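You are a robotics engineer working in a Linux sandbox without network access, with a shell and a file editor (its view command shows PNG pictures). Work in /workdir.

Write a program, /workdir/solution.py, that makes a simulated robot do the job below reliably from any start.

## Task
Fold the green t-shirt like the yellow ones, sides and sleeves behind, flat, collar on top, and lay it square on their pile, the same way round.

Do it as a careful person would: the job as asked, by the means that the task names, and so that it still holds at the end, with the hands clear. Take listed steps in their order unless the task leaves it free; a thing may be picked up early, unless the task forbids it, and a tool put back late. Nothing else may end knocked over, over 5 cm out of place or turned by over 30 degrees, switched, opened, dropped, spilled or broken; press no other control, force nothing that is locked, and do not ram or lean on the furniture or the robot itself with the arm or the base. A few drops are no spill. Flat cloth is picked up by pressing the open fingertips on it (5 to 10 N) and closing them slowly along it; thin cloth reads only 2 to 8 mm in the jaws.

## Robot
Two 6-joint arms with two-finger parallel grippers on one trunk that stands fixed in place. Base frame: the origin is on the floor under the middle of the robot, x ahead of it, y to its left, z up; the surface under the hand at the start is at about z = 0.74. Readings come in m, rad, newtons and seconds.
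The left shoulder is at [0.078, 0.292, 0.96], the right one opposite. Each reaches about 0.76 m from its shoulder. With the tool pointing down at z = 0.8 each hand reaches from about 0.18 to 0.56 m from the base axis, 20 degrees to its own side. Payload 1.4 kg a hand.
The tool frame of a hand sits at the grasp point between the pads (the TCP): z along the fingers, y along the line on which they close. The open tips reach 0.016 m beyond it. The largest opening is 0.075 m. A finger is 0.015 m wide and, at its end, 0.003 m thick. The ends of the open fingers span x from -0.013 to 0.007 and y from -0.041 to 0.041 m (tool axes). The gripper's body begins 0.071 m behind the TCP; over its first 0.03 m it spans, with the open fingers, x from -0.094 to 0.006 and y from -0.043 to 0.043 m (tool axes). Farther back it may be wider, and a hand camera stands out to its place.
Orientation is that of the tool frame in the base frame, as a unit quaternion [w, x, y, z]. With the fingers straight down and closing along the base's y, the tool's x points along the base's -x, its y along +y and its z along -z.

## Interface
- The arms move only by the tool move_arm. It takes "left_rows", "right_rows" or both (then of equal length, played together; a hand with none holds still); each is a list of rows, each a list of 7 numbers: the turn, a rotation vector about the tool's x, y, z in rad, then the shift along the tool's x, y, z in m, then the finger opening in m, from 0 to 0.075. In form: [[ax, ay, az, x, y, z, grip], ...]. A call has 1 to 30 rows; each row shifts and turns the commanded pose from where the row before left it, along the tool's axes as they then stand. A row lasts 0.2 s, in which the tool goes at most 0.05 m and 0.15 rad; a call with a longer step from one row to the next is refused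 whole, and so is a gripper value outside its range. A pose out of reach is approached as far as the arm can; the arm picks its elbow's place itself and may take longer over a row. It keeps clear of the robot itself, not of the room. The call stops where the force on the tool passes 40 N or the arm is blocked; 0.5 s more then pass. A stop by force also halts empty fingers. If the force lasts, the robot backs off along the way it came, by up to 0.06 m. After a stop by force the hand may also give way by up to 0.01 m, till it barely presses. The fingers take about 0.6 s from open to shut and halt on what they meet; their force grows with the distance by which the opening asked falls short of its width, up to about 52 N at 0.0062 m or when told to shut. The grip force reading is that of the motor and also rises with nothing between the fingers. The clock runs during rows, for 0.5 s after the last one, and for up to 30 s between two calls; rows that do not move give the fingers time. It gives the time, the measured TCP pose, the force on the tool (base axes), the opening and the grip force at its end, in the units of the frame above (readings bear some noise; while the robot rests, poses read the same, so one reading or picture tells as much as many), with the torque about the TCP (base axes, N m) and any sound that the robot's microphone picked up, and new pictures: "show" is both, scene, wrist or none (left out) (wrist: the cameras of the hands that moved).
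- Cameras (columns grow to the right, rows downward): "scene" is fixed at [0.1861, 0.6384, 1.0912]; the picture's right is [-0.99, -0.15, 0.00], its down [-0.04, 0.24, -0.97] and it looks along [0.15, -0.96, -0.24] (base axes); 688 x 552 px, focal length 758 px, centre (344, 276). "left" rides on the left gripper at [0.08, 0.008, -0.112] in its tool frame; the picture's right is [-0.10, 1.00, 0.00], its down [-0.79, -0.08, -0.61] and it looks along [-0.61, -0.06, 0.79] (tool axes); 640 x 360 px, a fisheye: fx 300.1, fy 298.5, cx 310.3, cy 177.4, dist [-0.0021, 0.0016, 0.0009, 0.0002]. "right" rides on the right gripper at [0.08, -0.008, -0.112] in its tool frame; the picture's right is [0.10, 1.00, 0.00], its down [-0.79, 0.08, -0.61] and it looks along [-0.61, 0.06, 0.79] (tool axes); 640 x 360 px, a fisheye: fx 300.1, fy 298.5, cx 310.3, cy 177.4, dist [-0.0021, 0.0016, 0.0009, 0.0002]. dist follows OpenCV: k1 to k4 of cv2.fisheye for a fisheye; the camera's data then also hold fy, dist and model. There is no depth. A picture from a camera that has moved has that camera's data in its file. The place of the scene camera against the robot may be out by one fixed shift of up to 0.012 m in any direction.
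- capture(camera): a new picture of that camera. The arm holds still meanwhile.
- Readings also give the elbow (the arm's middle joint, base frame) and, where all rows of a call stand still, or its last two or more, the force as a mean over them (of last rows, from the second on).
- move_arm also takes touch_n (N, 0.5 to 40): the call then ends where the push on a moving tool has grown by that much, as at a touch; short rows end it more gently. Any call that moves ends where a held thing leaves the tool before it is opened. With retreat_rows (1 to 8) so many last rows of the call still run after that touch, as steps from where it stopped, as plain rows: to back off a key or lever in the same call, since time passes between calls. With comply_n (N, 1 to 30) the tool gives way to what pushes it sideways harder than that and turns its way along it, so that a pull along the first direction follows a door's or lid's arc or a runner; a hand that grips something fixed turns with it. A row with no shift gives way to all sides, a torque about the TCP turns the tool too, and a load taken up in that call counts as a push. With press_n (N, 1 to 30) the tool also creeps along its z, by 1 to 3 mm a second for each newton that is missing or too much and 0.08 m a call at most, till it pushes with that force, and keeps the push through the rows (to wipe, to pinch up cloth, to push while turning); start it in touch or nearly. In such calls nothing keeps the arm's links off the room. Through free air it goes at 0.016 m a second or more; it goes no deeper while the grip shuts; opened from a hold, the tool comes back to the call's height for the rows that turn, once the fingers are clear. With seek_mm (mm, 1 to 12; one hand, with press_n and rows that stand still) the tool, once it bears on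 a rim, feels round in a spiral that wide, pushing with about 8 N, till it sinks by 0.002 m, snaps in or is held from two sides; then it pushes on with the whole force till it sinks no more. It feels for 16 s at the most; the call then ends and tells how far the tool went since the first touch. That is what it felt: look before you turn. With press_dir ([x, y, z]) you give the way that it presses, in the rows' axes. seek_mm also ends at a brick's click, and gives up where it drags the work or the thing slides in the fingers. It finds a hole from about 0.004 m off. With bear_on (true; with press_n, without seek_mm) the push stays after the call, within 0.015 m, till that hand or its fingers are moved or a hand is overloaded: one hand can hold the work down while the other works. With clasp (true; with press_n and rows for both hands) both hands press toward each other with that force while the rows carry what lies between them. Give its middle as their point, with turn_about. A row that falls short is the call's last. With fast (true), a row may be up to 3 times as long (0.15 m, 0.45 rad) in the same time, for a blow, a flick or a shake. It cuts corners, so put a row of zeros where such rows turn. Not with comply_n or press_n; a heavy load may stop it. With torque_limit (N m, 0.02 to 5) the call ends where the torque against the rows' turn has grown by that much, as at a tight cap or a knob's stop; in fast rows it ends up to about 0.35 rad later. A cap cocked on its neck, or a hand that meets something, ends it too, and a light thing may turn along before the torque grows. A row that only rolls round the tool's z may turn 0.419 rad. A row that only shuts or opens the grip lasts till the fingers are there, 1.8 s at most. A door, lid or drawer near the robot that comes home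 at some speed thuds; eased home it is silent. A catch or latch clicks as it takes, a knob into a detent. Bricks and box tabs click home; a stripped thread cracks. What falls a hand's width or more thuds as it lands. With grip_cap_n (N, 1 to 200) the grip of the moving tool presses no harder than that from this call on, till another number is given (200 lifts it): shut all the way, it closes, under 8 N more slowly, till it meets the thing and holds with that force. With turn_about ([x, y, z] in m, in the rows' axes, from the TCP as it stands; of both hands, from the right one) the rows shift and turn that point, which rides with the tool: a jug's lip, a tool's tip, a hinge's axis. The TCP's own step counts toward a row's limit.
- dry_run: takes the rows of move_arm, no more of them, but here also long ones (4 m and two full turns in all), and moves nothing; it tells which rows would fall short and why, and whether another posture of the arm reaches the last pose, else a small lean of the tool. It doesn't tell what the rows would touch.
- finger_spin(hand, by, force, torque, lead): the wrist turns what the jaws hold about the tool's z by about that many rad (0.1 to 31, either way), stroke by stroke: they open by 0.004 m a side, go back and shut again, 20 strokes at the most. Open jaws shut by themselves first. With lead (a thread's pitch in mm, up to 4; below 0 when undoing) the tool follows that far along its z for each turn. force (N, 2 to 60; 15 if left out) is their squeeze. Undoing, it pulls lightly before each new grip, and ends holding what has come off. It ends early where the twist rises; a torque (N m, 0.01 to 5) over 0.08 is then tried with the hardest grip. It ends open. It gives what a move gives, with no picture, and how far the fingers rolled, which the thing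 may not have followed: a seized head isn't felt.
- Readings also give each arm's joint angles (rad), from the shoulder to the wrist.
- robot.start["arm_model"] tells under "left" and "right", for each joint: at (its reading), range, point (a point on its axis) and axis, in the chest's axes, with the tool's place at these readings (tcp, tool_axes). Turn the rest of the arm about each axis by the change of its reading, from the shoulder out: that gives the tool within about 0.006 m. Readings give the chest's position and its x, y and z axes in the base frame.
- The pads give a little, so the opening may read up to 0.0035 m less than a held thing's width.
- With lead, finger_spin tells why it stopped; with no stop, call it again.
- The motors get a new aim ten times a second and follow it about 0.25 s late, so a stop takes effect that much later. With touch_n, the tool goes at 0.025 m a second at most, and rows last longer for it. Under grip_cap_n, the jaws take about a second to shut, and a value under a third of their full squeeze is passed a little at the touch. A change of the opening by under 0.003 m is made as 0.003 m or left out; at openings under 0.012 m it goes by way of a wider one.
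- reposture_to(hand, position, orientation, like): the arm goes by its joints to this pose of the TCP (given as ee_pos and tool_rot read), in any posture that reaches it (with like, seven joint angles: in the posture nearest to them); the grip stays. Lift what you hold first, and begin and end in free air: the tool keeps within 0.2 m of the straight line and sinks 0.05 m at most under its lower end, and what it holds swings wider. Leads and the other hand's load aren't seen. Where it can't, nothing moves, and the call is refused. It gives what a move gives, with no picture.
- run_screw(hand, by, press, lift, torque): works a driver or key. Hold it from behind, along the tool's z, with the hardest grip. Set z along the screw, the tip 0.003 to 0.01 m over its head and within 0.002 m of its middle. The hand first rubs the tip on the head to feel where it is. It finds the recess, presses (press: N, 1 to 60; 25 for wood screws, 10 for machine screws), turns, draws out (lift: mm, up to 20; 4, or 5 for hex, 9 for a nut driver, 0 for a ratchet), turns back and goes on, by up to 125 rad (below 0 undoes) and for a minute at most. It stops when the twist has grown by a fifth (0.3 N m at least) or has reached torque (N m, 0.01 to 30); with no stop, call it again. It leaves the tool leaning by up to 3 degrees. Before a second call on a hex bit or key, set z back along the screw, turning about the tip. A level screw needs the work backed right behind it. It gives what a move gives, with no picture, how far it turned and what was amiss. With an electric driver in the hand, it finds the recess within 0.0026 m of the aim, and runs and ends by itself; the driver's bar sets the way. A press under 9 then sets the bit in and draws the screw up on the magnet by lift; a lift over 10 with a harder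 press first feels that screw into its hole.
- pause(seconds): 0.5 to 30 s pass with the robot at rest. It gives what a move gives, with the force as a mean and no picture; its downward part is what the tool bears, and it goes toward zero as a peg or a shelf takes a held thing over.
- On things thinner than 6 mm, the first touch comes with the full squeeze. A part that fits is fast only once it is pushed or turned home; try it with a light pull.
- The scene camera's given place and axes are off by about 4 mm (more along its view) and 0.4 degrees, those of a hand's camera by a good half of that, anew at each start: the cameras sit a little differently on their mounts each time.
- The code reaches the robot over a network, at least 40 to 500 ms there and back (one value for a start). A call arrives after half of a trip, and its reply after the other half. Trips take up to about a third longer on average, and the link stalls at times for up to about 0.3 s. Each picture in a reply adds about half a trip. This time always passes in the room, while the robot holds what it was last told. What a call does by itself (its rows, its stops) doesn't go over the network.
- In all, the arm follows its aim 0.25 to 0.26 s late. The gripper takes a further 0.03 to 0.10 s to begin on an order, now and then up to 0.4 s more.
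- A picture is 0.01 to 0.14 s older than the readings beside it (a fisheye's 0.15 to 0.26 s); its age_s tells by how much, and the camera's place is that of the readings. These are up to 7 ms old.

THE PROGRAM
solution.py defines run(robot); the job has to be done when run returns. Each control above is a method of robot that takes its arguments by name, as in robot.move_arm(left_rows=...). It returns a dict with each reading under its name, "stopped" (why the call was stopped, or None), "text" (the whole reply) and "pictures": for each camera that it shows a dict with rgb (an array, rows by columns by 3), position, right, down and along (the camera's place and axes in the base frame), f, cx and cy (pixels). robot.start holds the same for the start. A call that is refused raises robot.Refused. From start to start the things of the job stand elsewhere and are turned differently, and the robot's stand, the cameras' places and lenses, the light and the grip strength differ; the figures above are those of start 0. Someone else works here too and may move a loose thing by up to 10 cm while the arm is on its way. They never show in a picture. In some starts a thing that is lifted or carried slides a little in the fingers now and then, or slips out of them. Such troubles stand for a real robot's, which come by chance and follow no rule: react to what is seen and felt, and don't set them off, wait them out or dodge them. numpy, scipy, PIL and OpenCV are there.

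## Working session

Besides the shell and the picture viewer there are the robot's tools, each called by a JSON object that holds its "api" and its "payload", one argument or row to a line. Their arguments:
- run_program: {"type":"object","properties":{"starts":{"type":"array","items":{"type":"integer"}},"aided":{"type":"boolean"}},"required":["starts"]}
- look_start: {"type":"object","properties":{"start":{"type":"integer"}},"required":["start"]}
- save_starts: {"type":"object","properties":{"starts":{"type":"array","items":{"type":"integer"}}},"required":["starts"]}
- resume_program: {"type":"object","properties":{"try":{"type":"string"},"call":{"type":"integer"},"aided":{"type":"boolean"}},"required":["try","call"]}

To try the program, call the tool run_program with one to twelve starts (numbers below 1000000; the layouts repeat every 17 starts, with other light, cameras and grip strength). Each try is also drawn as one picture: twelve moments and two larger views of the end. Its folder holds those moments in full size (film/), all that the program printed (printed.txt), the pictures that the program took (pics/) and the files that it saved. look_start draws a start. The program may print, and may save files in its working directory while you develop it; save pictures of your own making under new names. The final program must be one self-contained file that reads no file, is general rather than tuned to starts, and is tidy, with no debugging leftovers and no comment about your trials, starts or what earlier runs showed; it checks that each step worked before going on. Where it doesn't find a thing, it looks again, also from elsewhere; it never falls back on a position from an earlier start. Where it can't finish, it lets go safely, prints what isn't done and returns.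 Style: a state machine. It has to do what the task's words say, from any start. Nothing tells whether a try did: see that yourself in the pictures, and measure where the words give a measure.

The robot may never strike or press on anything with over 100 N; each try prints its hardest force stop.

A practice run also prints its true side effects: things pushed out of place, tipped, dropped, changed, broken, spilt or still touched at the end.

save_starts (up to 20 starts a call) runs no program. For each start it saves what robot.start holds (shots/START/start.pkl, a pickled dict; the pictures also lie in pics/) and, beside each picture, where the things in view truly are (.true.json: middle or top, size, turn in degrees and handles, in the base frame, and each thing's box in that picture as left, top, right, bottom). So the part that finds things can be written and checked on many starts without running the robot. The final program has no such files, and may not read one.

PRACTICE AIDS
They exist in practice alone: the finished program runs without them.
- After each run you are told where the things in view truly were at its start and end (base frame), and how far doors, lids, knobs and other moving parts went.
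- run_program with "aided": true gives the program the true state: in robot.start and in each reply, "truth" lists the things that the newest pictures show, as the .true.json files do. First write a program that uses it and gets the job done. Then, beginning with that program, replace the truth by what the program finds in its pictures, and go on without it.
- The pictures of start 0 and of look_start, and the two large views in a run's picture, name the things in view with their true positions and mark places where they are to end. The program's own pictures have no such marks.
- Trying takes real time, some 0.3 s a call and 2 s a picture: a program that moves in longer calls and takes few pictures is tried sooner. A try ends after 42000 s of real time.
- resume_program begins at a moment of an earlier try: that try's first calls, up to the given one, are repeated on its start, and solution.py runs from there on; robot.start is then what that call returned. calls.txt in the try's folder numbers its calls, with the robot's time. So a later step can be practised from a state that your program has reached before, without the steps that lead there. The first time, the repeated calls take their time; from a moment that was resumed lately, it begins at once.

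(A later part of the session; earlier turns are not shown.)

```bash
cd /workdir; ls; wc -l dev/*.py
```

```text
dev
pics
runs
shots
solution.py
start0
  252 dev/base.py
   22 dev/e1.py
   38 dev/e2.py
   40 dev/e3.py
   23 dev/e4.py
   72 dev/e5.py
   29 dev/fake.py
   16 dev/mont.py
   28 dev/prim.py
   20 dev/t1.py
   33 dev/t2.py
   19 dev/t3.py
   31 dev/t4.py
   12 dev/t5.py
   22 dev/t6.py
   23 dev/tags.py
   21 dev/top.py
  701 total
```

```bash
cd /workdir; cat dev/base.py dev/prim.py
```

```text
import numpy as np, cv2, pickle, time, os
from scipy.spatial.transform import Rotation as Rot, Slerp
np.set_printoptions(precision=4, suppress=True, linewidth=160)
HANDS=('left','right')
DOWN=np.diag([-1.,1.,-1.])
def quat2R(q): return Rot.from_quat([q[1],q[2],q[3],q[0]]).as_matrix()
def rv(v): return Rot.from_rotvec(np.asarray(v,float)).as_matrix()
def Rz(a): return rv([0,0,a])
def Ry(a): return rv([0,a,0])
def Rx(a): return rv([a,0,0])
def logR(R): return Rot.from_matrix(R).as_rotvec()
rad=np.radians

_out=None
def say(*a):
    global _out
    if _out is None: _out=open('say.txt','w')
    print(*a,file=_out,flush=True)
class Bot:
    def __init__(s,robot):
        s.r=robot; s.last=robot.start; s.log=[]; s.t0=time.time(); s.arm={h:Arm(ARMS[h]) for h in HANDS}
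        s.cal={h:np.zeros(6) for h in HANDS}
        s.raw={h:s.read(h) for h in HANDS}; s.cmd=dict(s.raw)
        s.grip={h:(0.075 if s.last[h+'_gripper_width']>0.07 else (0.0 if s.last[h+'_grasp_force']>3 else s.last[h+'_gripper_width'])) for h in HANDS}
    def read(s,h): return np.array(s.last[h+'_ee_pos'],float),quat2R(s.last[h+'_tool_rot'])
    def q(s,h): return np.array(s.last[h+'_joint angles'])[Arm.J]
    def E(s,h,q): return rv(s.cal[h][:3]@s.arm[h].fk(q)[3][3:])
    def pose(s,h):
        p,R=s.read(h); return p+s.cal[h][3:],s.E(h,s.q(h))@R
    def setcal(s,h,x):
        s.cal[h]=np.array(x); p,R=s.raw[h]; s.cmd[h]=(p+s.cal[h][3:],s.E(h,s.q(h))@R)
    def keep(s,r,tag=''):
        d={k:v for k,v in r.items() if k not in('pictures','text')}
        d['pictures']=r.get('pictures'); d['tag']=tag; d['cmd']=dict(s.cmd); d['cal']=dict(s.cal)
        s.log.append(d)
    def save(s): pickle.dump(s.log,open('log.pkl','wb'))
    def play(s,paths,tag='',**kw):
        fine={h:[] for h in paths}; prev={h:(*s.cmd[h],s.grip[h]) for h in paths}
        for row in zip(*paths.values()):
            row={h:atl(h,p+R@TIP,R,g) for h,(p,R,g) in zip(paths,row)}
            m=int(max(max(np.linalg.norm(row[h][0]-prev[h][0])/0.048,np.linalg.norm(logR(prev[h][1].T@row[h][1]))/0.135) for h in paths))+1
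            for h in paths:
                w=logR(prev[h][1].T@row[h][1])
                fine[h]+=[(prev[h][0]+(row[h][0]-prev[h][0])*t,prev[h][1]@rv(w*t),row[h][2]) for t in np.arange(1,m+1)/m]
            prev=row
        paths=fine
        n=len(next(iter(paths.values())))
        for a in range(0,n,30):
            args={}
            for h,path in paths.items():
                rows=[]; p,R=s.raw[h]; q=s.q(h)
                for i,(pt,Rt,g) in enumerate(path[a:a+30]):
                    P=np.asarray(pt,float)-s.cal[h][3:]
                    q,e=s.arm[h].ik(P,s.E(h,q).T@Rt,q,it=15); Q=s.E(h,q).T@Rt
                    if e>0.003: say('  IK',tag,h,a+i,round(e,3),q.round(2))
                    rows.append([*map(float,logR(R.T@Q)),*map(float,R.T@(P-p)),float(np.clip(g,0,0.075))]); p,R=P,Q
                args[h+'_rows']=rows; s.raw[h]=(p,R); s.cmd[h]=(np.asarray(pt,float),Rt); s.grip[h]=g
            k=dict(kw)
            if a+30<n: k.pop('show',None)
            r=s.r.move_arm(**args,**k); s.last=r; s.keep(r,tag)
            short=[k+': '+str(r[k]) for k in r if 'out of reach' in k]
            known=('stopped','text','time','truth','pictures','chest position','chest axes')
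            odd=[k+': '+str(r[k]) for k in r if k not in known and not k.startswith(('left_','right_')) and 'joints allow' not in k and 'out of reach' not in k and not k.startswith('stop')]
            if odd: say('  NOTE',tag,odd)
            if r['stopped'] or short:
                say('  STOP',tag,r['stopped'],short)
                for h in paths: s.raw[h]=s.read(h); s.cmd[h]=s.pose(h)
                break
        return r
    def line(s,h,p,R=None,g=None,n=1):
        p0,R0=s.cmd[h]; R=R0 if R is None else R; g0=s.grip[h]; g=g0 if g is None else g
        p=p0 if p is None else np.asarray(p,float)
        w=logR(R0.T@R)
        return [(p0+(p-p0)*t,R0@rv(w*t),g0+(g-g0)*t) for t in np.arange(1,n+1)/n]
    def go(s,tag='',step=0.03,n=1,left=None,right=None,**kw):
        T={h:t for h,t in (('left',left),('right',right)) if t is not None}
        for h,t in T.items():
            p,R,g=s.line(h,*t)[0]
            n=max(n,int(np.ceil(np.linalg.norm(p-s.cmd[h][0])/step)),int(np.ceil(np.linalg.norm(logR(s.cmd[h][1].T@R))/0.13)))
        return s.play({h:s.line(h,*t,n=n) for h,t in T.items()},tag,**kw)
    def rep(s,tag='',hands=HANDS):
        for h in hands:
            p,R=s.pose(h); L=s.last
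            say(f"{tag} t={L['time']:.1f} rt={time.time()-s.t0:.0f} {h[0]} tip={p+R@TIP} dp={((p-s.cmd[h][0])*1000).round(1)} dr={np.degrees(logR(R@s.cmd[h][1].T)).round(1)} F={L[h+'_wrist_force']} w={L[h+'_gripper_width']} gf={L[h+'_grasp_force']}")
    def snap(s,cam,tag=''):
        r=s.r.capture(camera=cam); d=dict(s.last); d.update(r); s.keep(d,tag); return r
def truth(r,name):
    t=r.get('truth')
    if isinstance(t,dict): t=t.get('things')
    return [x for x in (t or []) if name in x['name']]
# ---------------- cameras
def camR(p): 
    M=np.array([p['right'],p['down'],p['along']],float).T
    u,_,vt=np.linalg.svd(M); return u@vt
def rays(p,uv):
    uv=np.asarray(uv,float); x=(uv[...,0]-p['cx'])/p['f']; y=(uv[...,1]-p['cy'])/p.get('fy',p['f'])
    if p.get('model')=='fisheye':
        td=np.hypot(x,y)+1e-12; t=td.copy(); k=p['dist']
        for _ in range(5): t=td/(1+k[0]*t**2+k[1]*t**4+k[2]*t**6+k[3]*t**8)
        s=np.sin(t)/td; return np.stack([x*s,y*s,np.cos(t)],-1)
    d=np.stack([x,y,np.ones_like(x)],-1); return d/np.linalg.norm(d,axis=-1,keepdims=True)
def project(p,X,pos=None,R=None):
    pos=np.asarray(p['position']) if pos is None else pos; R=camR(p) if R is None else R
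    c=(np.asarray(X,float)-pos)@R
    if p.get('model')=='fisheye':
        r=np.hypot(c[...,0],c[...,1])+1e-12; t=np.arctan2(r,c[...,2]); k=p['dist']
        s=t*(1+k[0]*t**2+k[1]*t**4+k[2]*t**6+k[3]*t**8)/r
    else: s=1/np.maximum(c[...,2],1e-6)
    return np.stack([p['cx']+p['f']*c[...,0]*s,p['cy']+p.get('fy',p['f'])*c[...,1]*s],-1)
def ground(p,uv,z,pos=None,R=None):
    pos=np.asarray(p['position']) if pos is None else pos; R=camR(p) if R is None else R
    d=rays(p,uv)@R.T; return pos+d*((z-pos[2])/d[...,2])[...,None]
def topview(p,z=0.742,pos=None,R=None,box=(0.1,0.8,-0.65,0.45),res=0.001):
    xs=np.arange(box[1],box[0],-res); ys=np.arange(box[3],box[2],-res)
    X,Y=np.meshgrid(xs,ys,indexing='ij')
    uv=project(p,np.stack([X,Y,np.full_like(X,z)],-1),pos,R).astype(np.float32)
    return cv2.remap(p['rgb'],uv[...,0],uv[...,1],cv2.INTER_LINEAR)
# ---------------- kinematics
class Arm:
    J=[0,1,3,4,5,6]
    def __init__(s,m,chest=(0,0,0.96)):
        s.at=np.array(m['at'])[s.J]; s.rng=np.array(m['range'])[s.J]; s.pt=np.array(m['point'])[s.J]+chest
        s.ax=np.array(m['axis'])[s.J]; s.ax/=np.linalg.norm(s.ax,axis=1,keepdims=True)
        s.tcp=np.array(m['tcp'])+chest; s.R=Rot.from_matrix(np.array(m['tool_axes']).T).as_matrix()
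        s.K=[np.array([[0,-a[2],a[1]],[a[2],0,-a[0]],[-a[1],a[0],0]]) for a in s.ax]; s.K2=[k@k for k in s.K]
    def fk(s,q):
        R=np.eye(3); t=np.zeros(3); P=[];A=[]
        for i in range(6):
            P.append(R@s.pt[i]+t); A.append(R@s.ax[i]); d=q[i]-s.at[i]
            R=R@(np.eye(3)+np.sin(d)*s.K[i]+(1-np.cos(d))*s.K2[i]); t=P[-1]-R@s.pt[i]
        return R@s.tcp+t,R@s.R,np.array(P),np.array(A)
    def ik(s,p,R,q=None,it=60):
        q=s.at.copy() if q is None else q.copy()
        lo=s.rng[:,0]+0.02; hi=s.rng[:,1]-0.02; lo[2]=0.45
        for _ in range(it):
            p0,R0,P,A=s.fk(q); e=np.r_[p-p0,0.3*logR(R@R0.T)]
            if np.linalg.norm(e)<2e-4: break
            Jm=np.r_[np.cross(A,p0-P).T,0.3*A.T]
            dq=Jm.T@np.linalg.solve(Jm@Jm.T+1e-4*np.eye(6),e); dq*=min(1,0.4/np.abs(dq).max())
            q=np.clip(q+dq,lo,hi)
        return q,np.linalg.norm(e)
# ---------------- colours
def green_mask(rgb):
    f=cv2.GaussianBlur(rgb.astype(np.float32),(0,0),0.8); r,g,b=f[...,0],f[...,1],f[...,2]
    sc=np.minimum(g-r,g-b)/(g+8)
    m=(sc>0.11).astype(np.uint8)
    m=cv2.morphologyEx(m,cv2.MORPH_OPEN,np.ones((3,3),np.uint8))
    n,lab,st,_=cv2.connectedComponentsWithStats(m)
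    return np.isin(lab,[i for i in range(1,n) if st[i,4]>150 and sc[lab==i].mean()>0.15])
def edge_points(rgb,m):
    f=cv2.GaussianBlur(rgb.astype(np.float32),(0,0),1.0)
    cs,_=cv2.findContours(m.astype(np.uint8),cv2.RETR_EXTERNAL,cv2.CHAIN_APPROX_NONE)
    if not cs: return np.zeros((0,2))
    uv=np.vstack([c[:,0] for c in cs]); H,W=m.shape
    sm=cv2.GaussianBlur(m.astype(np.float32),(0,0),2); gy,gx=np.gradient(sm)
    n=-np.c_[gx[uv[:,1],uv[:,0]],gy[uv[:,1],uv[:,0]]]; n/=np.linalg.norm(n,axis=1,keepdims=True)+1e-9
    ok=(uv[:,0]>5)&(uv[:,1]>5)&(uv[:,0]<W-6)&(uv[:,1]<H-6); uv=uv[ok]; n=n[ok]
    ts=np.arange(-4,4.01,0.25); P=(uv[:,None]+n[:,None]*ts[None,:,None]).astype(np.float32)
    prof=cv2.remap(f[...,0],P[...,0],P[...,1],cv2.INTER_LINEAR)
    ok=prof[:,-1]>1.7*prof[:,0]+5
    mid=(prof[:,0]+prof[:,-1])/2; k=(prof<mid[:,None]).sum(1)
    return (uv+n*(ts[np.clip(k,0,len(ts)-1)]-0.125)[:,None])[ok]
def poly_dist(P,poly):
    a=poly; d=np.roll(poly,-1,0)-a
    w=P[:,None]-a; t=np.clip((w*d).sum(-1)/(d*d).sum(-1),0,1); e=w-t[...,None]*d
    D=np.linalg.norm(e,axis=-1); k=D.argmin(1); i=np.arange(len(P))
    return D[i,k]*np.sign(e[i,k,0]*d[k,1]-e[i,k,1]*d[k,0])
def shirt_frame(t):
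    c=np.array(t['own_corners']+[t['neck']])[:,:2]
    M=np.array([[0,-.1507],[0,.1507],[.306,.2303],[.306,-.2303],[.385,0]])
    a=M-M.mean(0); b=c-c.mean(0); ang=np.arctan2((a[:,0]*b[:,1]-a[:,1]*b[:,0]).sum(),(a*b).sum()); R=Rz(ang)[:2,:2]
    return c.mean(0)-R@M.mean(0),R
ARMS={'left': {'at': [0.38868, 0.3927, 0.0, 1.46014, 1.2816, 1.57673, 0.37943], 'range': [[-2.58309, 3.01942], [-1.53589, 2.05949], [0.0, 0.0], [0.03491, 3.05433], [-1.53589, 1.53589], [0.03491, 3.10669], [-2.05949, 2.05949]], 'point': [[0.06, 0.3, -0.0409], [0.0785, 0.2924, 0.0], [0.0785, 0.2924, 0.0], [0.172, 0.2541, 0.2439], [0.4052, 0.1586, 0.2333], [0.4423, 0.1435, 0.1596], [0.406, 0.1585, 0.124]], 'axis': [[0.0, 0.0, -1.0], [0.3789, 0.9254, 0.0], [0.0, 0.0, 0.0], [0.3789, 0.9254, 0.0], [0.3789, 0.9254, 0.0], [0.9254, -0.3789, 0.0071], [-0.0088, -0.0028, 1.0]], 'slides': [False, False, False, False, False, False, False], 'tcp': [0.3632, 0.1593, -0.0073], 'tool_axes': [[-0.9999, 0.0092, -0.0088], [0.0092, 1.0, 0.0029], [0.0088, 0.0028, -1.0]]}, 'right': {'at': [0.52883, 0.25569, 0.0, 1.64515, 1.23342, 1.56242, 0.51766], 'range': [[-2.58309, 3.01942], [-1.53589, 2.05949], [0.0, 0.0], [0.03491, 3.05433], [-1.53589, 1.53589], [0.03491, 3.10669], [-2.05949, 2.05949]], 'point': [[0.06, -0.3, -0.0409], [0.0773, -0.2899, 0.0], [0.0773, -0.2899, 0.0], [0.1349, -0.2562, 0.2554], [0.3518, -0.1294, 0.2328], [0.3864, -0.1092, 0.1591], [0.3524, -0.1288, 0.1235]], 'axis': [[0.0, 0.0, 1.0], [-0.5046, 0.8634, 0.0], [0.0, 0.0, 0.0], [-0.5046, 0.8634, 0.0], [-0.5046, 0.8634, 0.0], [-0.8633, -0.5046, -0.0074], [0.0022, 0.0109, -0.9999]], 'slides': [False, False, False, False, False, False, False], 'tcp': [0.3087, -0.1278, -0.0076], 'tool_axes': [[-0.9999, -0.0112, -0.0023], [-0.0112, 0.9999, 0.0109], [0.0022, 0.0109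, -0.9999]]}}

TIP=np.array([-0.003,0,0.016])
def tool(yaw=0,lx=0,ly=0,frame=0):
    """fingers lean toward +x by lx, toward +y by ly (deg), all turned by frame (rad)"""
    return Rz(frame)@rv([rad(ly),-rad(lx),0])@Rz(rad(yaw))@DOWN
def at(tip,R,g=None): return (np.asarray(tip,float)-R@TIP,R,g)
def start_no(): return int(os.getcwd().split('start')[-1].split('_')[0])
def tipof(b,h):
    p,R=b.pose(h); return p+R@TIP
def segdist(a,b,c,d):
    t=np.linspace(0,1,12)[:,None]; return np.linalg.norm((a+(b-a)*t)[:,None]-(c+(d-c)*t)[None],axis=-1).min()
def links(arm,q):
    p,R,P,A=arm.fk(q); z=R[:,2]; x=R[:,0]
    return [(P[1],P[2],.04),(P[2],P[3],.035),(P[3],P[4],.04),(P[4],p-0.044*x-0.08*z,.045),(p-0.044*x-0.08*z,p,.01),(p-0.044*x-0.112*z,p+0.08*x-0.112*z,.015)]
def clearance(arms,ql,qr):
    return min(segdist(a,b,c,d)-r-s for a,b,r in links(arms['left'],ql) for c,d,s in links(arms['right'],qr))

from scipy.optimize import least_squares
HALF=np.array([[0,.1505],[.2305,.150],[.217,.188],[.298,.2365],[.306,.2305],[.3485,.1523],[.3854,.064],[.396,.05],[.3845,.027]])
POLY=np.vstack([HALF*[1,-1],[[.382,0]],HALF[::-1]])
def aided_cal(b):
    d=b.last; o,F=shirt_frame(truth(d,'green')[0])
    for h in HANDS:
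        p=d['pictures'][h]; e=edge_points(p['rgb'],green_mask(p['rgb']))[::3]; tcp=b.read(h)[0]; A=b.arm[h].fk(b.q(h))[3][3:]
        def res(x):
            E=rv(x[:3]@A); G=ground(p,e,0.742,tcp+x[3:]+E@(p['position']-tcp),E@camR(p))
            return np.r_[poly_dist((G[:,:2]-o)@F,POLY)/0.0015,x/np.r_[[0.05]*3,[0.006]*3]]
        x=least_squares(res,np.zeros(6),loss='soft_l1').x; x[3:]*=0.7; b.setcal(h,x); say('cal',h,np.degrees(x[:3]),x[3:]*1000)
    return o,F
ARM={h:Arm(ARMS[h]) for h in HANDS}
def lean(h,tip,R):
    """R, leaned away from the shoulder as little as needed to reach tip"""
    d=np.r_[np.asarray(tip)[:2]-ARM[h].pt[0][:2],0]; ax=np.cross([0,0,-1.],d/np.linalg.norm(d))
    for a in range(0,60,2):
        Q=rv(ax*rad(a))@R; q,e=ARM[h].ik(np.asarray(tip)-Q@TIP,Q,it=25)
        if e<0.001 and q[2]>0.62 and q[3]<1.44: return Q
    return R
def atl(h,tip,R,g=None): return at(tip,lean(h,tip,R),g)
def true_cam(d,h,cal=None):
    x=(cal or d['cal'])[h]; p=d['pictures'][h]; tcp=np.array(d[h+'_ee_pos'])
    E=rv(x[:3]@ARM[h].fk(np.array(d[h+'_joint angles'])[Arm.J])[3][3:])
    return p,tcp+x[3:]+E@(p['position']-tcp),E@camR(p)
def _geom(s):
    p,R,P,A=s.fk(np.array([0,0,0,0,np.pi/2,0]))
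    s.side=-np.sign(s.ax[0][2]); s.foot=P[0][:2]; s.sh=np.array([P[1][0]-P[0][0],P[1][2]])
    s.l1=np.linalg.norm(P[2]-P[1]); f=P[3]-P[2]; s.l2=np.linalg.norm(f); s.kink=np.arctan2(f[0],f[2])
    s.l3=(P[4]-P[3])[2]; s.hand=R.T@(p-P[3]-[0,0,s.l3])
def aik(s,p,R):
    """joint angles, and the least margin to a limit (negative: out of reach)"""
    if not hasattr(s,'l1'): _geom(s)
    W=p-R@s.hand; d=W[:2]-s.foot; psi=np.arctan2(d[1],d[0]); c,sn=np.cos(psi),np.sin(psi)
    z=R[:,2]; phi=np.arctan2(z[0]*c+z[1]*sn,z[2])%(2*np.pi); n=np.array([-np.cos(phi)*c,-np.cos(phi)*sn,np.sin(phi)])
    e=np.array([np.hypot(*d),W[2]])-s.l3*np.array([np.sin(phi),np.cos(phi)])-s.sh
    cb=(e@e-s.l1**2-s.l2**2)/(2*s.l1*s.l2); bend=np.arccos(np.clip(cb,-1,1))
    q2=np.arctan2(*e)-np.arctan2(s.l2*np.sin(bend),s.l1+s.l2*np.cos(bend)); q3=bend-s.kink
    q=np.array([-s.side*psi,q2,q3,phi-q2-q3,np.pi/2+s.side*np.arcsin(np.clip(-z[0]*sn+z[1]*c,-1,1)),np.arctan2(-s.side*(R[:,1]@n),-(R[:,0]@n))])
    return q,min((q-s.rng[:,0]).min(),(s.rng[:,1]-q).min(),(0.99-cb)*2)
def _ik(s,p,R,q=None,it=0):
    q,m=aik(s,p,R); return q,max(0,-m)+(0.004 if m<0 else 0)
Arm.ik=_ik
def lean(h,tip,R):
    d=np.r_[np.asarray(tip)[:2]-ARM[h].pt[0][:2],0]; ax=np.cross([0,0,-1.],d/np.linalg.norm(d)); step=rv(ax*rad(1)); Q=R
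    for a in range(70):
        if aik(ARM[h],np.asarray(tip)-Q@TIP,Q)[1]>0.09: return Q
        Q=step@Q
    return R
HAND=np.array([[-.003,0,.008,.012],[-.01,0,-.02,.02],[-.02,0,-.055,.032],[-.055,0,-.06,.028],[-.082,0,-.068,.02],[-.044,0,-.088,.046],[-.044,0,-.125,.036],[-.044,0,-.166,.04],[.02,0,-.112,.008],[.05,0,-.112,.008],[.085,0,-.118,.018]])
def balls(h,p,R):
    a=ARM[h]; q,m=aik(a,p,R); psi=-a.side*q[0]; r=np.array([np.cos(psi),np.sin(psi),0]); up=np.array([0,0,1.])
    dirn=lambda t:np.sin(t)*r+np.cos(t)*up
    S=np.r_[a.foot,a.sh[1]]+a.sh[0]*r; E=S+a.l1*dirn(q[1]); J=E+a.l2*dirn(q[1]+q[2]+a.kink); K=E+0.06*dirn(q[1]+q[2]-np.pi/2)
    phi=q[1]+q[2]+q[3]; M=J+a.l3*dirn(phi)+0.055*dirn(phi-np.pi/2)
    t=np.linspace(0,1,7)[:,None]
    C=np.vstack([p+HAND[:,:3]@R.T,M,K+(J-K)*t,S+(E-S)*t])
    return C,np.r_[HAND[:,3],.036,[.034]*7,[.04]*7],m
def gap(A,B):
    D=np.linalg.norm(A[0][:,None]-B[0],axis=-1)-A[1][:,None]-B[1]; i=np.unravel_index(D.argmin(),D.shape); return D[i],i
def body_gap(A,bx=0.14,bz=0.85):
    C,r=A[0][:19],A[1][:19]; d=np.hypot(np.maximum(C[:,0]-bx,0),np.maximum(C[:,2]-bz,0))-r; return d.min(),d.argmin()
ZT=0.740
def finger(R,g,side):
    """offset from the TCP of one finger's tip; side=+1/-1 along tool y"""
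    return R@(TIP+[0,side*(g/2+0.0015),0])
def lowest(R,g): return min(finger(R,g,1)[2],finger(R,g,-1)[2])-0.008*abs(R[2,0])
def press(b,hands,tag,depth=0.007,z=ZT):
    T={}
    for h in hands:
        p,R=b.cmd[h]; T[h]=([p[0],p[1],z-0.003-lowest(R,b.grip[h])],)
    b.go(tag+' down',step=0.008,**T); b.rep(tag+' down',hands)
    T={h:([*b.cmd[h][0][:2],b.pose(h)[0][2]-depth],) for h in hands}
    b.go(tag+' press',**T); b.rep(tag+' press',hands)
def arc(b,h,end,R1,height,n,t0=0.0,t1=1.0,e=1.4):
    p0,R0=b.cmd[h]; a=p0+R0@TIP; a[2]=ZT+0.003; c=np.array(end); w=logR(R0.T@R1); out=[]
    for t in np.arange(1,n+1)/n:
        s=0.5*t+0.5*(1-np.cos(np.pi*t))/2
        q=a+(c-a)*s; q[2]+=height*(1-abs(2*s-1)**e)**(1/e)
        out.append(atl(h,q,R0@rv(w*np.clip((t-t0)/(t1-t0),0,1)),0.0))
    return out
SG={'left':1,'right':-1}
def park(h): return ([0.33,0.24*SG[h],0.96],tool(0,-10),0.075)
def look(b,tag,x=0.34,y=0.11,z=0.96):
    r=b.go(tag,step=0.045,left=([x,y,z],tool(0,-7),0.075),right=([x,-y,z],tool(0,-7),0.075))
    r=b.go(tag,left=(None,),right=(None,),show='both'); b.rep(tag); say(tag,truth(r,'green')); return r
def run(robot):
    b=Bot(robot); b.keep(robot.start,'start')
    try: body(b,robot,start_no())
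    finally: b.save()
```

```bash
cd /workdir; cat dev/e5.py; cat dev/fake.py; cat dev/tags.py; cat dev/top.py; cat dev/mont.py
```

```text
def body(b,robot,k):
    var=k//17
    o,F=aided_cal(b); a=np.arctan2(F[1,0],F[0,0])
    pile=max(truth(robot.start,'yellow'),key=lambda t:t['centre'][2]); pc=np.array(pile['centre']); pa=rad(pile['yaw']+90)
    def S(u,v,z=0): return np.array([*(o+F@[u,v]),ZT+z])
    def T(h,yaw=0,lx=0,lin=0,roll=0): return tool(yaw*SG[h],lx,-lin*SG[h],a)@Rz(rad(roll*SG[h]))
    def res(tag,r):
        t=truth(r,'green')[0]
        say('RES',tag,t['top_z'],t['lies_open'],[(np.r_[(np.array(c[:2])-o)@F,c[2]-ZT]*1000).round().astype(int).tolist() for c in t['own_corners']+[t['neck']]]); return t
    # slide
    o1=np.array([0.255,max(0,pc[1]+0.38)])
    u=0.06 if o[0]>0.25 else 0.22
    b.go('over',step=0.045,**{h:atl(h,S(u,.11*SG[h],.03),T(h),0.05) for h in HANDS})
    press(b,HANDS,'slide',0.005)
    c0=S(u,0); c1=np.array([o1[0]+u,o1[1],ZT]); n=int(max(np.linalg.norm(c1-c0),abs(a)*0.2)/0.012)+2
    b.play({h:[(c0+(c1-c0)*t+Rz(-a*t)@(b.cmd[h][0]-c0),Rz(-a*t)@b.cmd[h][1],0.05) for t in np.arange(1,n+1)/n] for h in HANDS},'slide'); b.rep('slid')
    b.go('up',**{h:(b.cmd[h][0]+[0,0,.04],) for h in HANDS})
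    o,F=o1,np.eye(2); t=res('slid',look(b,'slid')); o,F=shirt_frame(t); a=np.arctan2(F[1,0],F[0,0])
    # sides
    for h,g in (('right','left'),('left','right')):
        s=SG[h]; t=truth(b.last,'green')[0]; C=[(np.array(c[:2])-o)@F for c in t['own_corners']]
        hem=C[0 if s<0 else 1]+[0.022,-s*0.004]; cuff=C[3 if s<0 else 2]+[-0.021,-s*0.006]
        b.go('pre',step=0.045,**{h:atl(h,S(*cuff,.10),T(h,30),0.026),g:at(S(hem[0]+.03,-s*0.03,.14),T(g,0,0,10),0.026)})
        b.go('over',step=0.045,**{h:atl(h,S(*cuff,.03),T(h,30),0.026),g:atl(g,S(*hem,.03),T(g),0.026)})
        press(b,HANDS,h,0.006)
        b.go(h+' shut',n=2,show='wrist',**{x:(None,None,0.0) for x in HANDS}); b.rep('shut')
        b.play({h:arc(b,h,S(cuff[0]+0.005,cuff[1]-s*0.254,0.018),T(h,-30,30),0.10,16),g:arc(b,g,S(hem[0],hem[1]-s*0.105,0.014),T(g,0,0,38),0.035,16,t1=0.8)},h+' fold',show='wrist'); b.rep('fold')
        b.go('open',**{x:(None,None,0.02) for x in HANDS})
        b.go('off',step=0.02,**{x:atl(x,b.cmd[x][0]+b.cmd[x][1]@TIP+Rz(a)@[0,-s*0.03,0.022],b.cmd[x][1]) for x in HANDS})
        b.go('off',step=0.045,**{h:at(S(.18,s*.10,.13),T(h,0,10)),g:at(S(.07,-s*.13,.13),T(g,0,0,10))})
        t=res(h,look(b,h+' done'))
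    # half
    C=[(np.array(c[:2])-o)@F for c in t['own_corners']]; nk=(np.array(t['neck'][:2])-o)@F
    vc=(C[0][1]+C[1][1])/4+nk[1]/2; lin=[35,45][var%2]; hv=0.062
    b.go('pre',step=0.045,**{h:at(S(0.04,vc+0.13*SG[h],.12),T(h,-90,0,lin),0.032) for h in HANDS})
    b.go('over',step=0.045,**{h:at(S(C[i][0]+0.005,vc+hv*SG[h],.04),T(h,-90,0,lin),0.032) for i,h in ((0,'right'),(1,'left'))})
    press(b,HANDS,'half',0.006)
    b.go('half shut',n=2,show='wrist',**{x:(None,None,0.0) for x in HANDS}); b.rep('shut')
    drag=0.05
    way=[(0,0.003,0),(0.005,0.06,0),(0.05,0.135,0),(0.19-drag,0.172,0),(0.27-drag,0.115,0),(0.352-drag,0.03,0)]
    for i,(u,z,_) in enumerate(way[1:]):
        b.go('half%d'%i,step=0.02,show='both' if i in(2,4) else 'none',**{h:atl(h,S(u,vc+(nk[1]-vc)*u/0.3+hv*SG[h],z),T(h,-90,0,lin),0.0) for h in HANDS})
    b.rep('half'); res('half end',b.last)
    b.go('open',**{x:(None,None,0.024) for x in HANDS})
    b.go('off',step=0.02,**{x:atl(x,b.cmd[x][0]+b.cmd[x][1]@TIP+Rz(a)@[0.025,0.01*SG[x],0.025],b.cmd[x][1]) for x in HANDS})
    b.go('off',step=0.045,**{h:at(S(0.15,vc+0.15*SG[h],.14),T(h,-80,0,20),0.075) for h in HANDS})
    t=res('half',look(b,'half done'))
    # transfer
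    Q=np.array([(np.array(c[:2])-o)@F for c in t['corners']]); near=Q[np.argsort(Q[:,0])[:2]]; e=near.mean(0); say('corners',Q.tolist())
    nk=(np.array(t['neck'][:2])-o)@F; L=nk[0]+0.012-e[0]; h='right'
    g,bite=[(0.05,0.035),(0.04,0.025),(0.065,0.05)][var%3]
    R0=T(h,-90); 
    b.go('over',step=0.045,left=([0.3,0.33,0.95],tool(-30,-5),0.075),right=at(S(e[0]+bite-g/2,e[1],0.06),R0,g))
    b.go('near',step=0.02,right=at(S(e[0]+bite-g/2,e[1],0.02),R0,g))
    press(b,[h],'pack',0.007); b.snap(h,'pack press')
    b.go('pack shut',n=3,show='both',right=(None,None,0.0)); b.rep('shut',[h])
    H=L+0.005
    b.go('lift',step=0.02,right=atl(h,S(e[0]+0.02,e[1],0.10),R0),show='both'); b.snap('left','lift')
    b.go('lift2',step=0.02,right=atl(h,S(e[0]+0.04,e[1]-0.03,H+0.04),R0),show='both'); b.snap('left','lift2'); b.rep('lift',[h]); res('hang',b.last)
    P=lambda u,z:np.array([*(pc[:2]+Rz(pa)[:2,0]*u),0.781+z])
    p0=tipof(b,h); p1=P(0.10,H+0.005); n=28
    b.play({h:[atl(h,p0+(p1-p0)*t,Rz((pa-a-np.pi)*t)@R0,0.0) for t in np.arange(1,n+1)/n]},'turn',show='both'); b.rep('turn',[h])
    b.go('watch',step=0.045,left=([0.40,0.03,0.90],tool(-90,0,-15),0.075)); b.snap('left','turn')
    R1=lambda l:Rz(pa)@Ry(rad(-l))@Rz(-np.pi/2)@DOWN
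    for i,(u,z,l) in enumerate([(0.085,L-0.04,15),(0.0,0.10,22),(-L/2+0.015,0.02,30)]):
        b.go('lay%d'%i,step=0.015,show='both',right=atl(h,P(u,z),R1(l))); b.snap('left','lay%d'%i)
    b.rep('lay',[h])
    b.go('open',right=(None,None,0.035),show='wrist')
    b.go('off',step=0.015,right=atl(h,P(-L/2-0.01,0.06),R1(25)))
    b.go('end',step=0.045,right=atl(h,[pc[0],pc[1],0.92],tool(0,-7),0.075))
    r=b.go('end',left=(None,),right=(None,),show='both'); t=truth(r,'green')[0]
    say('RES end',t['top_z'],[(np.r_[(np.array(c[:2])-pc[:2])@Rz(pa)[:2,:2],c[2]-0.781]*1000).round().astype(int).tolist() for c in t['corners']+[t['neck']]])
"""Kinematics-only stand-in for the robot, to catch errors before a real try."""
import sys,os,pickle,json,numpy as np
sys.path.insert(0,'/workdir')
from base import *
class Fake:
    class Refused(Exception): pass
    def __init__(s,k):
        s.start=pickle.load(open(f'/workdir/shots/{k%17}/start.pkl','rb'))
        s.start['truth']=json.load(open(f'/workdir/shots/{k%17}/pics/000_right.true.json'))['things']; s.cur=dict(s.start)
    def move_arm(s,**kw):
        c=dict(s.cur)
        for h in HANDS:
            rows=kw.get(h+'_rows')
            if not rows: continue
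            assert len(rows)<=30
            p=np.array(c[h+'_ee_pos']); R=quat2R(c[h+'_tool_rot'])
            for r in rows:
                assert np.linalg.norm(r[:3])<=0.15*(3 if kw.get('fast') else 1) and np.linalg.norm(r[3:6])<=0.05*(3 if kw.get('fast') else 1),r
                p=p+R@r[3:6]; R=R@rv(r[:3])
            q=Rot.from_matrix(R).as_quat(); c[h+'_ee_pos']=list(p); c[h+'_tool_rot']=[q[3],*q[:3]]; c[h+'_gripper_width']=max(r[6],0.004)
            j=np.array(c[h+'_joint angles']); j[Arm.J]=Arm(ARMS[h]).ik(p,R,j[Arm.J])[0]; c[h+'_joint angles']=list(j); n=len(rows)
        c['time']+=0.2*n+0.8; s.cur=c; return c
    def capture(s,camera): return {'pictures':{camera:s.cur['pictures'][camera]},'truth':s.cur['truth'],'stopped':None}
    def pause(s,seconds): return s.cur
if __name__=='__main__':
    import solution
    for k in map(int,sys.argv[1:]):
        d=f'/tmp/fake/start{k}'; os.makedirs(d,exist_ok=True); os.chdir(d); solution._out=None; solution.Bot.save=lambda s:None
        f=Fake(k); solution.run(f); L=[l.rstrip() for l in open('say.txt') if 'IK' in l or 'CLR' in l]; print(k,'t=%.0f'%f.cur['time'],len(L),L[:2],L[-1:])
import sys,glob,os,pickle,re
from PIL import Image,ImageDraw
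# usage: tags.py cols height runprefix starts(comma|all) "tag/cam[/crop]" ...
cols=int(sys.argv[1]); H=int(sys.argv[2]); ims=[]
runs=sorted(glob.glob(f'/workdir/runs/{sys.argv[3]}_*'),key=lambda r:int(re.findall(r'start(\d+)',r)[0]))
if sys.argv[4]!='all': runs=[r for r in runs if re.findall(r'start(\d+)',r)[0] in sys.argv[4].split(',')]
for r in runs:
    L=pickle.load(open(r+'/log.pkl','rb'))
    for a in sys.argv[5:]:
        tag,cam,*crop=a.split('/'); idx=-1
        if '#' in tag: tag,idx=tag.split('#'); idx=int(idx)
        c=[d for d in L if d['tag']==tag and d['pictures'] and cam in d['pictures']]
        im=Image.fromarray(c[idx]['pictures'][cam]['rgb']) if c and idx<len(c) else Image.new('RGB',(640,360))
        if im.size==(688,552): im=im.crop((0,165,688,552)).resize((640,360))
        if crop: im=im.crop(tuple(map(int,crop[0].split(','))))
        im=im.resize((im.size[0]*H//im.size[1],H),Image.LANCZOS).point(lambda v:int(255*(v/255)**0.75))
        d=ImageDraw.Draw(im); t=re.findall(r'start(\d+)',r)[0]+' '+tag; d.rectangle((0,0,6*len(t)+4,11),fill='black'); d.text((2,0),t,fill='white'); ims.append(im)
rows=[ims[i:i+cols] for i in range(0,len(ims),cols)]
M=Image.new('RGB',(max(sum(i.size[0] for i in r) for r in rows),H*len(rows)))
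for j,r in enumerate(rows):
    x=0
    for im in r: M.paste(im,(x,H*j)); x+=im.size[0]
M.save('/workdir/dev/'+os.environ.get('O','v')+'.png'); print(M.size)
import sys,glob,re
from base import *
from PIL import Image
# usage: top.py cols run starts x0,x1,y0,y1,res tag/cam/z ...
cols=int(sys.argv[1]); runs=sorted(glob.glob(f'/workdir/runs/{sys.argv[2]}_*'),key=lambda r:int(re.findall(r'start(\d+)',r)[0]))
if sys.argv[3]!='all': runs=[r for r in runs if re.findall(r'start(\d+)',r)[0] in sys.argv[3].split(',')]
*box,res=map(float,sys.argv[4].split(',')); ims=[]
for r in runs:
    L=pickle.load(open(r+'/log.pkl','rb'))
    for a in sys.argv[5:]:
        tag,h,z=a.split('/'); c=[d for d in L if d['tag']==tag and d['pictures'] and h in d['pictures']]
        if not c: ims.append(None); continue
        d=c[-1]; p,pos,R=true_cam(d,h); im=topview(p,float(z),pos,R,box,res); im=(255*(im/255)**0.75).astype(np.uint8)
        px=lambda x,y:(int((box[3]-y)/res),int((box[1]-x)/res))
        for x in np.arange(0.1,0.8,0.05):
            for y in np.arange(-0.7,0.5,0.05): cv2.circle(im,px(x,y),1,(0,0,255),-1)
        for t in truth(d,'green'):
            for q in t['own_corners']+[t['neck']]: cv2.circle(im,px(*q[:2]),2,(255,0,0),-1)
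        cv2.putText(im,re.findall(r'start(\d+)',r)[0]+' '+tag,(2,12),0,0.42,(255,0,255),1); ims.append(im)
z=np.zeros_like([i for i in ims if i is not None][0]); ims=[z if i is None else i for i in ims]; ims+=[z]*(-len(ims)%cols)
M=np.vstack([np.hstack(ims[i:i+cols]) for i in range(0,len(ims),cols)]); Image.fromarray(M).save('/workdir/dev/'+os.environ.get('O','v')+'.png'); print(M.shape)
import sys,glob,os
from PIL import Image,ImageDraw
# usage: mont.py cols height run:glob ...
cols=int(sys.argv[1]); H=int(sys.argv[2]); W=H*16//9; fs=[]
for a in sys.argv[3:]:
    run,pats=a.split(':')
    for p in pats.split(','):
        fs+=sorted(glob.glob(f'/workdir/runs/{run}/'+(p if '/' in p else 'pics/'+p)+'*.png'))
rows=(len(fs)+cols-1)//cols; M=Image.new('RGB',(W*cols,H*rows))
for i,f in enumerate(fs):
    im=Image.open(f).convert('RGB')
    if im.size==(688,552): im=im.crop((0,165,688,552))
    im.thumbnail((W,H),Image.LANCZOS) if im.size[0]>W or im.size[1]>H else None
    d=ImageDraw.Draw(im); t=f.split('/')[3].split('_',1)[1]+' '+os.path.basename(f)[:-4]; d.rectangle((0,0,6*len(t)+4,11),fill='black'); d.text((2,0),t,fill='white')
    M.paste(im,(W*(i%cols),H*(i//cols)))
M.save('/workdir/dev/v.png'); print(len(fs),M.size)
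```

View /workdir/start0/pics/000_scene.png

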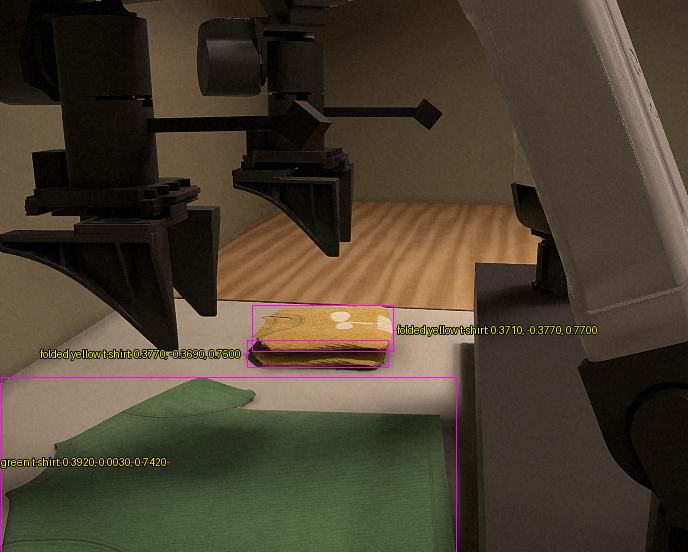

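```bash
cd /workdir; ls runs | head -80; cat shots/0/pics/000_scene.true.json; cat runs/007_start5*/say.txt | grep RES; ls runs/007_start5*
```

```text
002_start1
003_start0
004_start0
004_start17
004_start34
005_start0
005_start102
005_start119
005_start136
005_start153
005_start17
005_start170
005_start187
005_start34
005_start51
005_start68
005_start85
006_start0
007_start0
007_start1
007_start19
007_start21
007_start30
007_start31
007_start37
007_start40
007_start41
007_start43
007_start5
007_start50
{"time_s": 0.0, "things": [{"name": "green t-shirt", "centre": [0.392, 0.003, 0.742], "corners": [[0.175, 0.137, 0.742], [0.2, -0.163, 0.742], [0.511, -0.218, 0.743], [0.474, 0.241, 0.743]], "top_z": 0.748, "own_corners": [[0.2, -0.163, 0.742], [0.175, 0.137, 0.742], [0.474, 0.241, 0.743], [0.511, -0.218, 0.743]], "lies_open": 1.0, "neck": [0.571, 0.018, 0.742], "box": [1, 377, 456, 552]}, {"name": "folded yellow t-shirt", "centre": [0.371, -0.377, 0.77], "size": [0.18, 0.199, 0.02], "yaw": -84.0, "tilt": 0, "foot_top_z": [0.76, 0.781], "box": [252, 305, 393, 351]}, {"name": "folded yellow t-shirt", "centre": [0.377, -0.369, 0.75], "size": [0.18, 0.199, 0.02], "yaw": -87.0, "tilt": 0, "foot_top_z": [0.737, 0.762], "box": [247, 340, 388, 367]}]}RES slid 0.757 1.0 [[0, -167, 2], [-6, 133, 2], [303, 203, 1], [281, -256, 3], [371, -30, 2]]
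RES right 0.773 0.77 [[15, -15, 20], [-1, 143, 2], [305, 224, 2], [296, 60, 12], [380, -8, 2]]
RES left 0.773 0.53 [[9, -18, 19], [-2, 34, 12], [299, -41, 19], [293, 64, 13], [378, 0, 2]]
RES half end 0.785 0.31 [[303, -18, 22], [307, 33, 30], [286, -41, 16], [276, 66, 7], [360, -2, 2]]
RES half 0.779 0.31 [[303, -19, 11], [313, 29, 12], [287, -42, 11], [276, 65, 9], [360, -2, 2]]
RES hang 1.018 0.11 [[231, -66, 126], [213, 36, 96], [217, -68, 141], [173, 16, 129], [224, -34, 61]]
RES end 0.825 [[-124, 61, 21], [-82, -83, 18], [114, -47, -3], [88, 78, 0], [87, 22, 1]]
RES slid 0.748 1.0 [[11, -153, 2], [12, 140, 2], [317, 222, 2], [313, -237, 3], [396, -8, 2]]
RES right 0.763 0.98 [[2, -155, 2], [-1, 142, 2], [305, 223, 2], [278, -95, 20], [382, -8, 2]]
RES left 0.765 0.73 [[-5, -153, 2], [1, 24, 16], [293, -45, 19], [274, -91, 21], [376, -3, 2]]
RES half end 0.779 0.41 [[309, -86, 34], [297, 50, 25], [283, -44, 8], [267, -86, 13], [361, 0, 2]]
RES half 0.781 0.41 [[318, -81, 26], [311, 55, 13], [283, -45, 8], [265, -88, 12], [361, 0, 2]]
RES hang 1.018 0.15 [[249, -87, 129], [226, 3, 105], [222, -65, 161], [190, -166, 86], [241, -42, 87]]
RES end 0.839 [[-95, 121, -7], [-72, -90, 35], [89, -30, 42], [43, 111, -27], [62, 8, 6]]
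runs/007_start5:
calls.txt
film
film.png
log.pkl
pics
printed.txt
say.txt
solution.py

runs/007_start50:
calls.txt
film
film.png
log.pkl
pics
printed.txt
say.txt
solution.py
```

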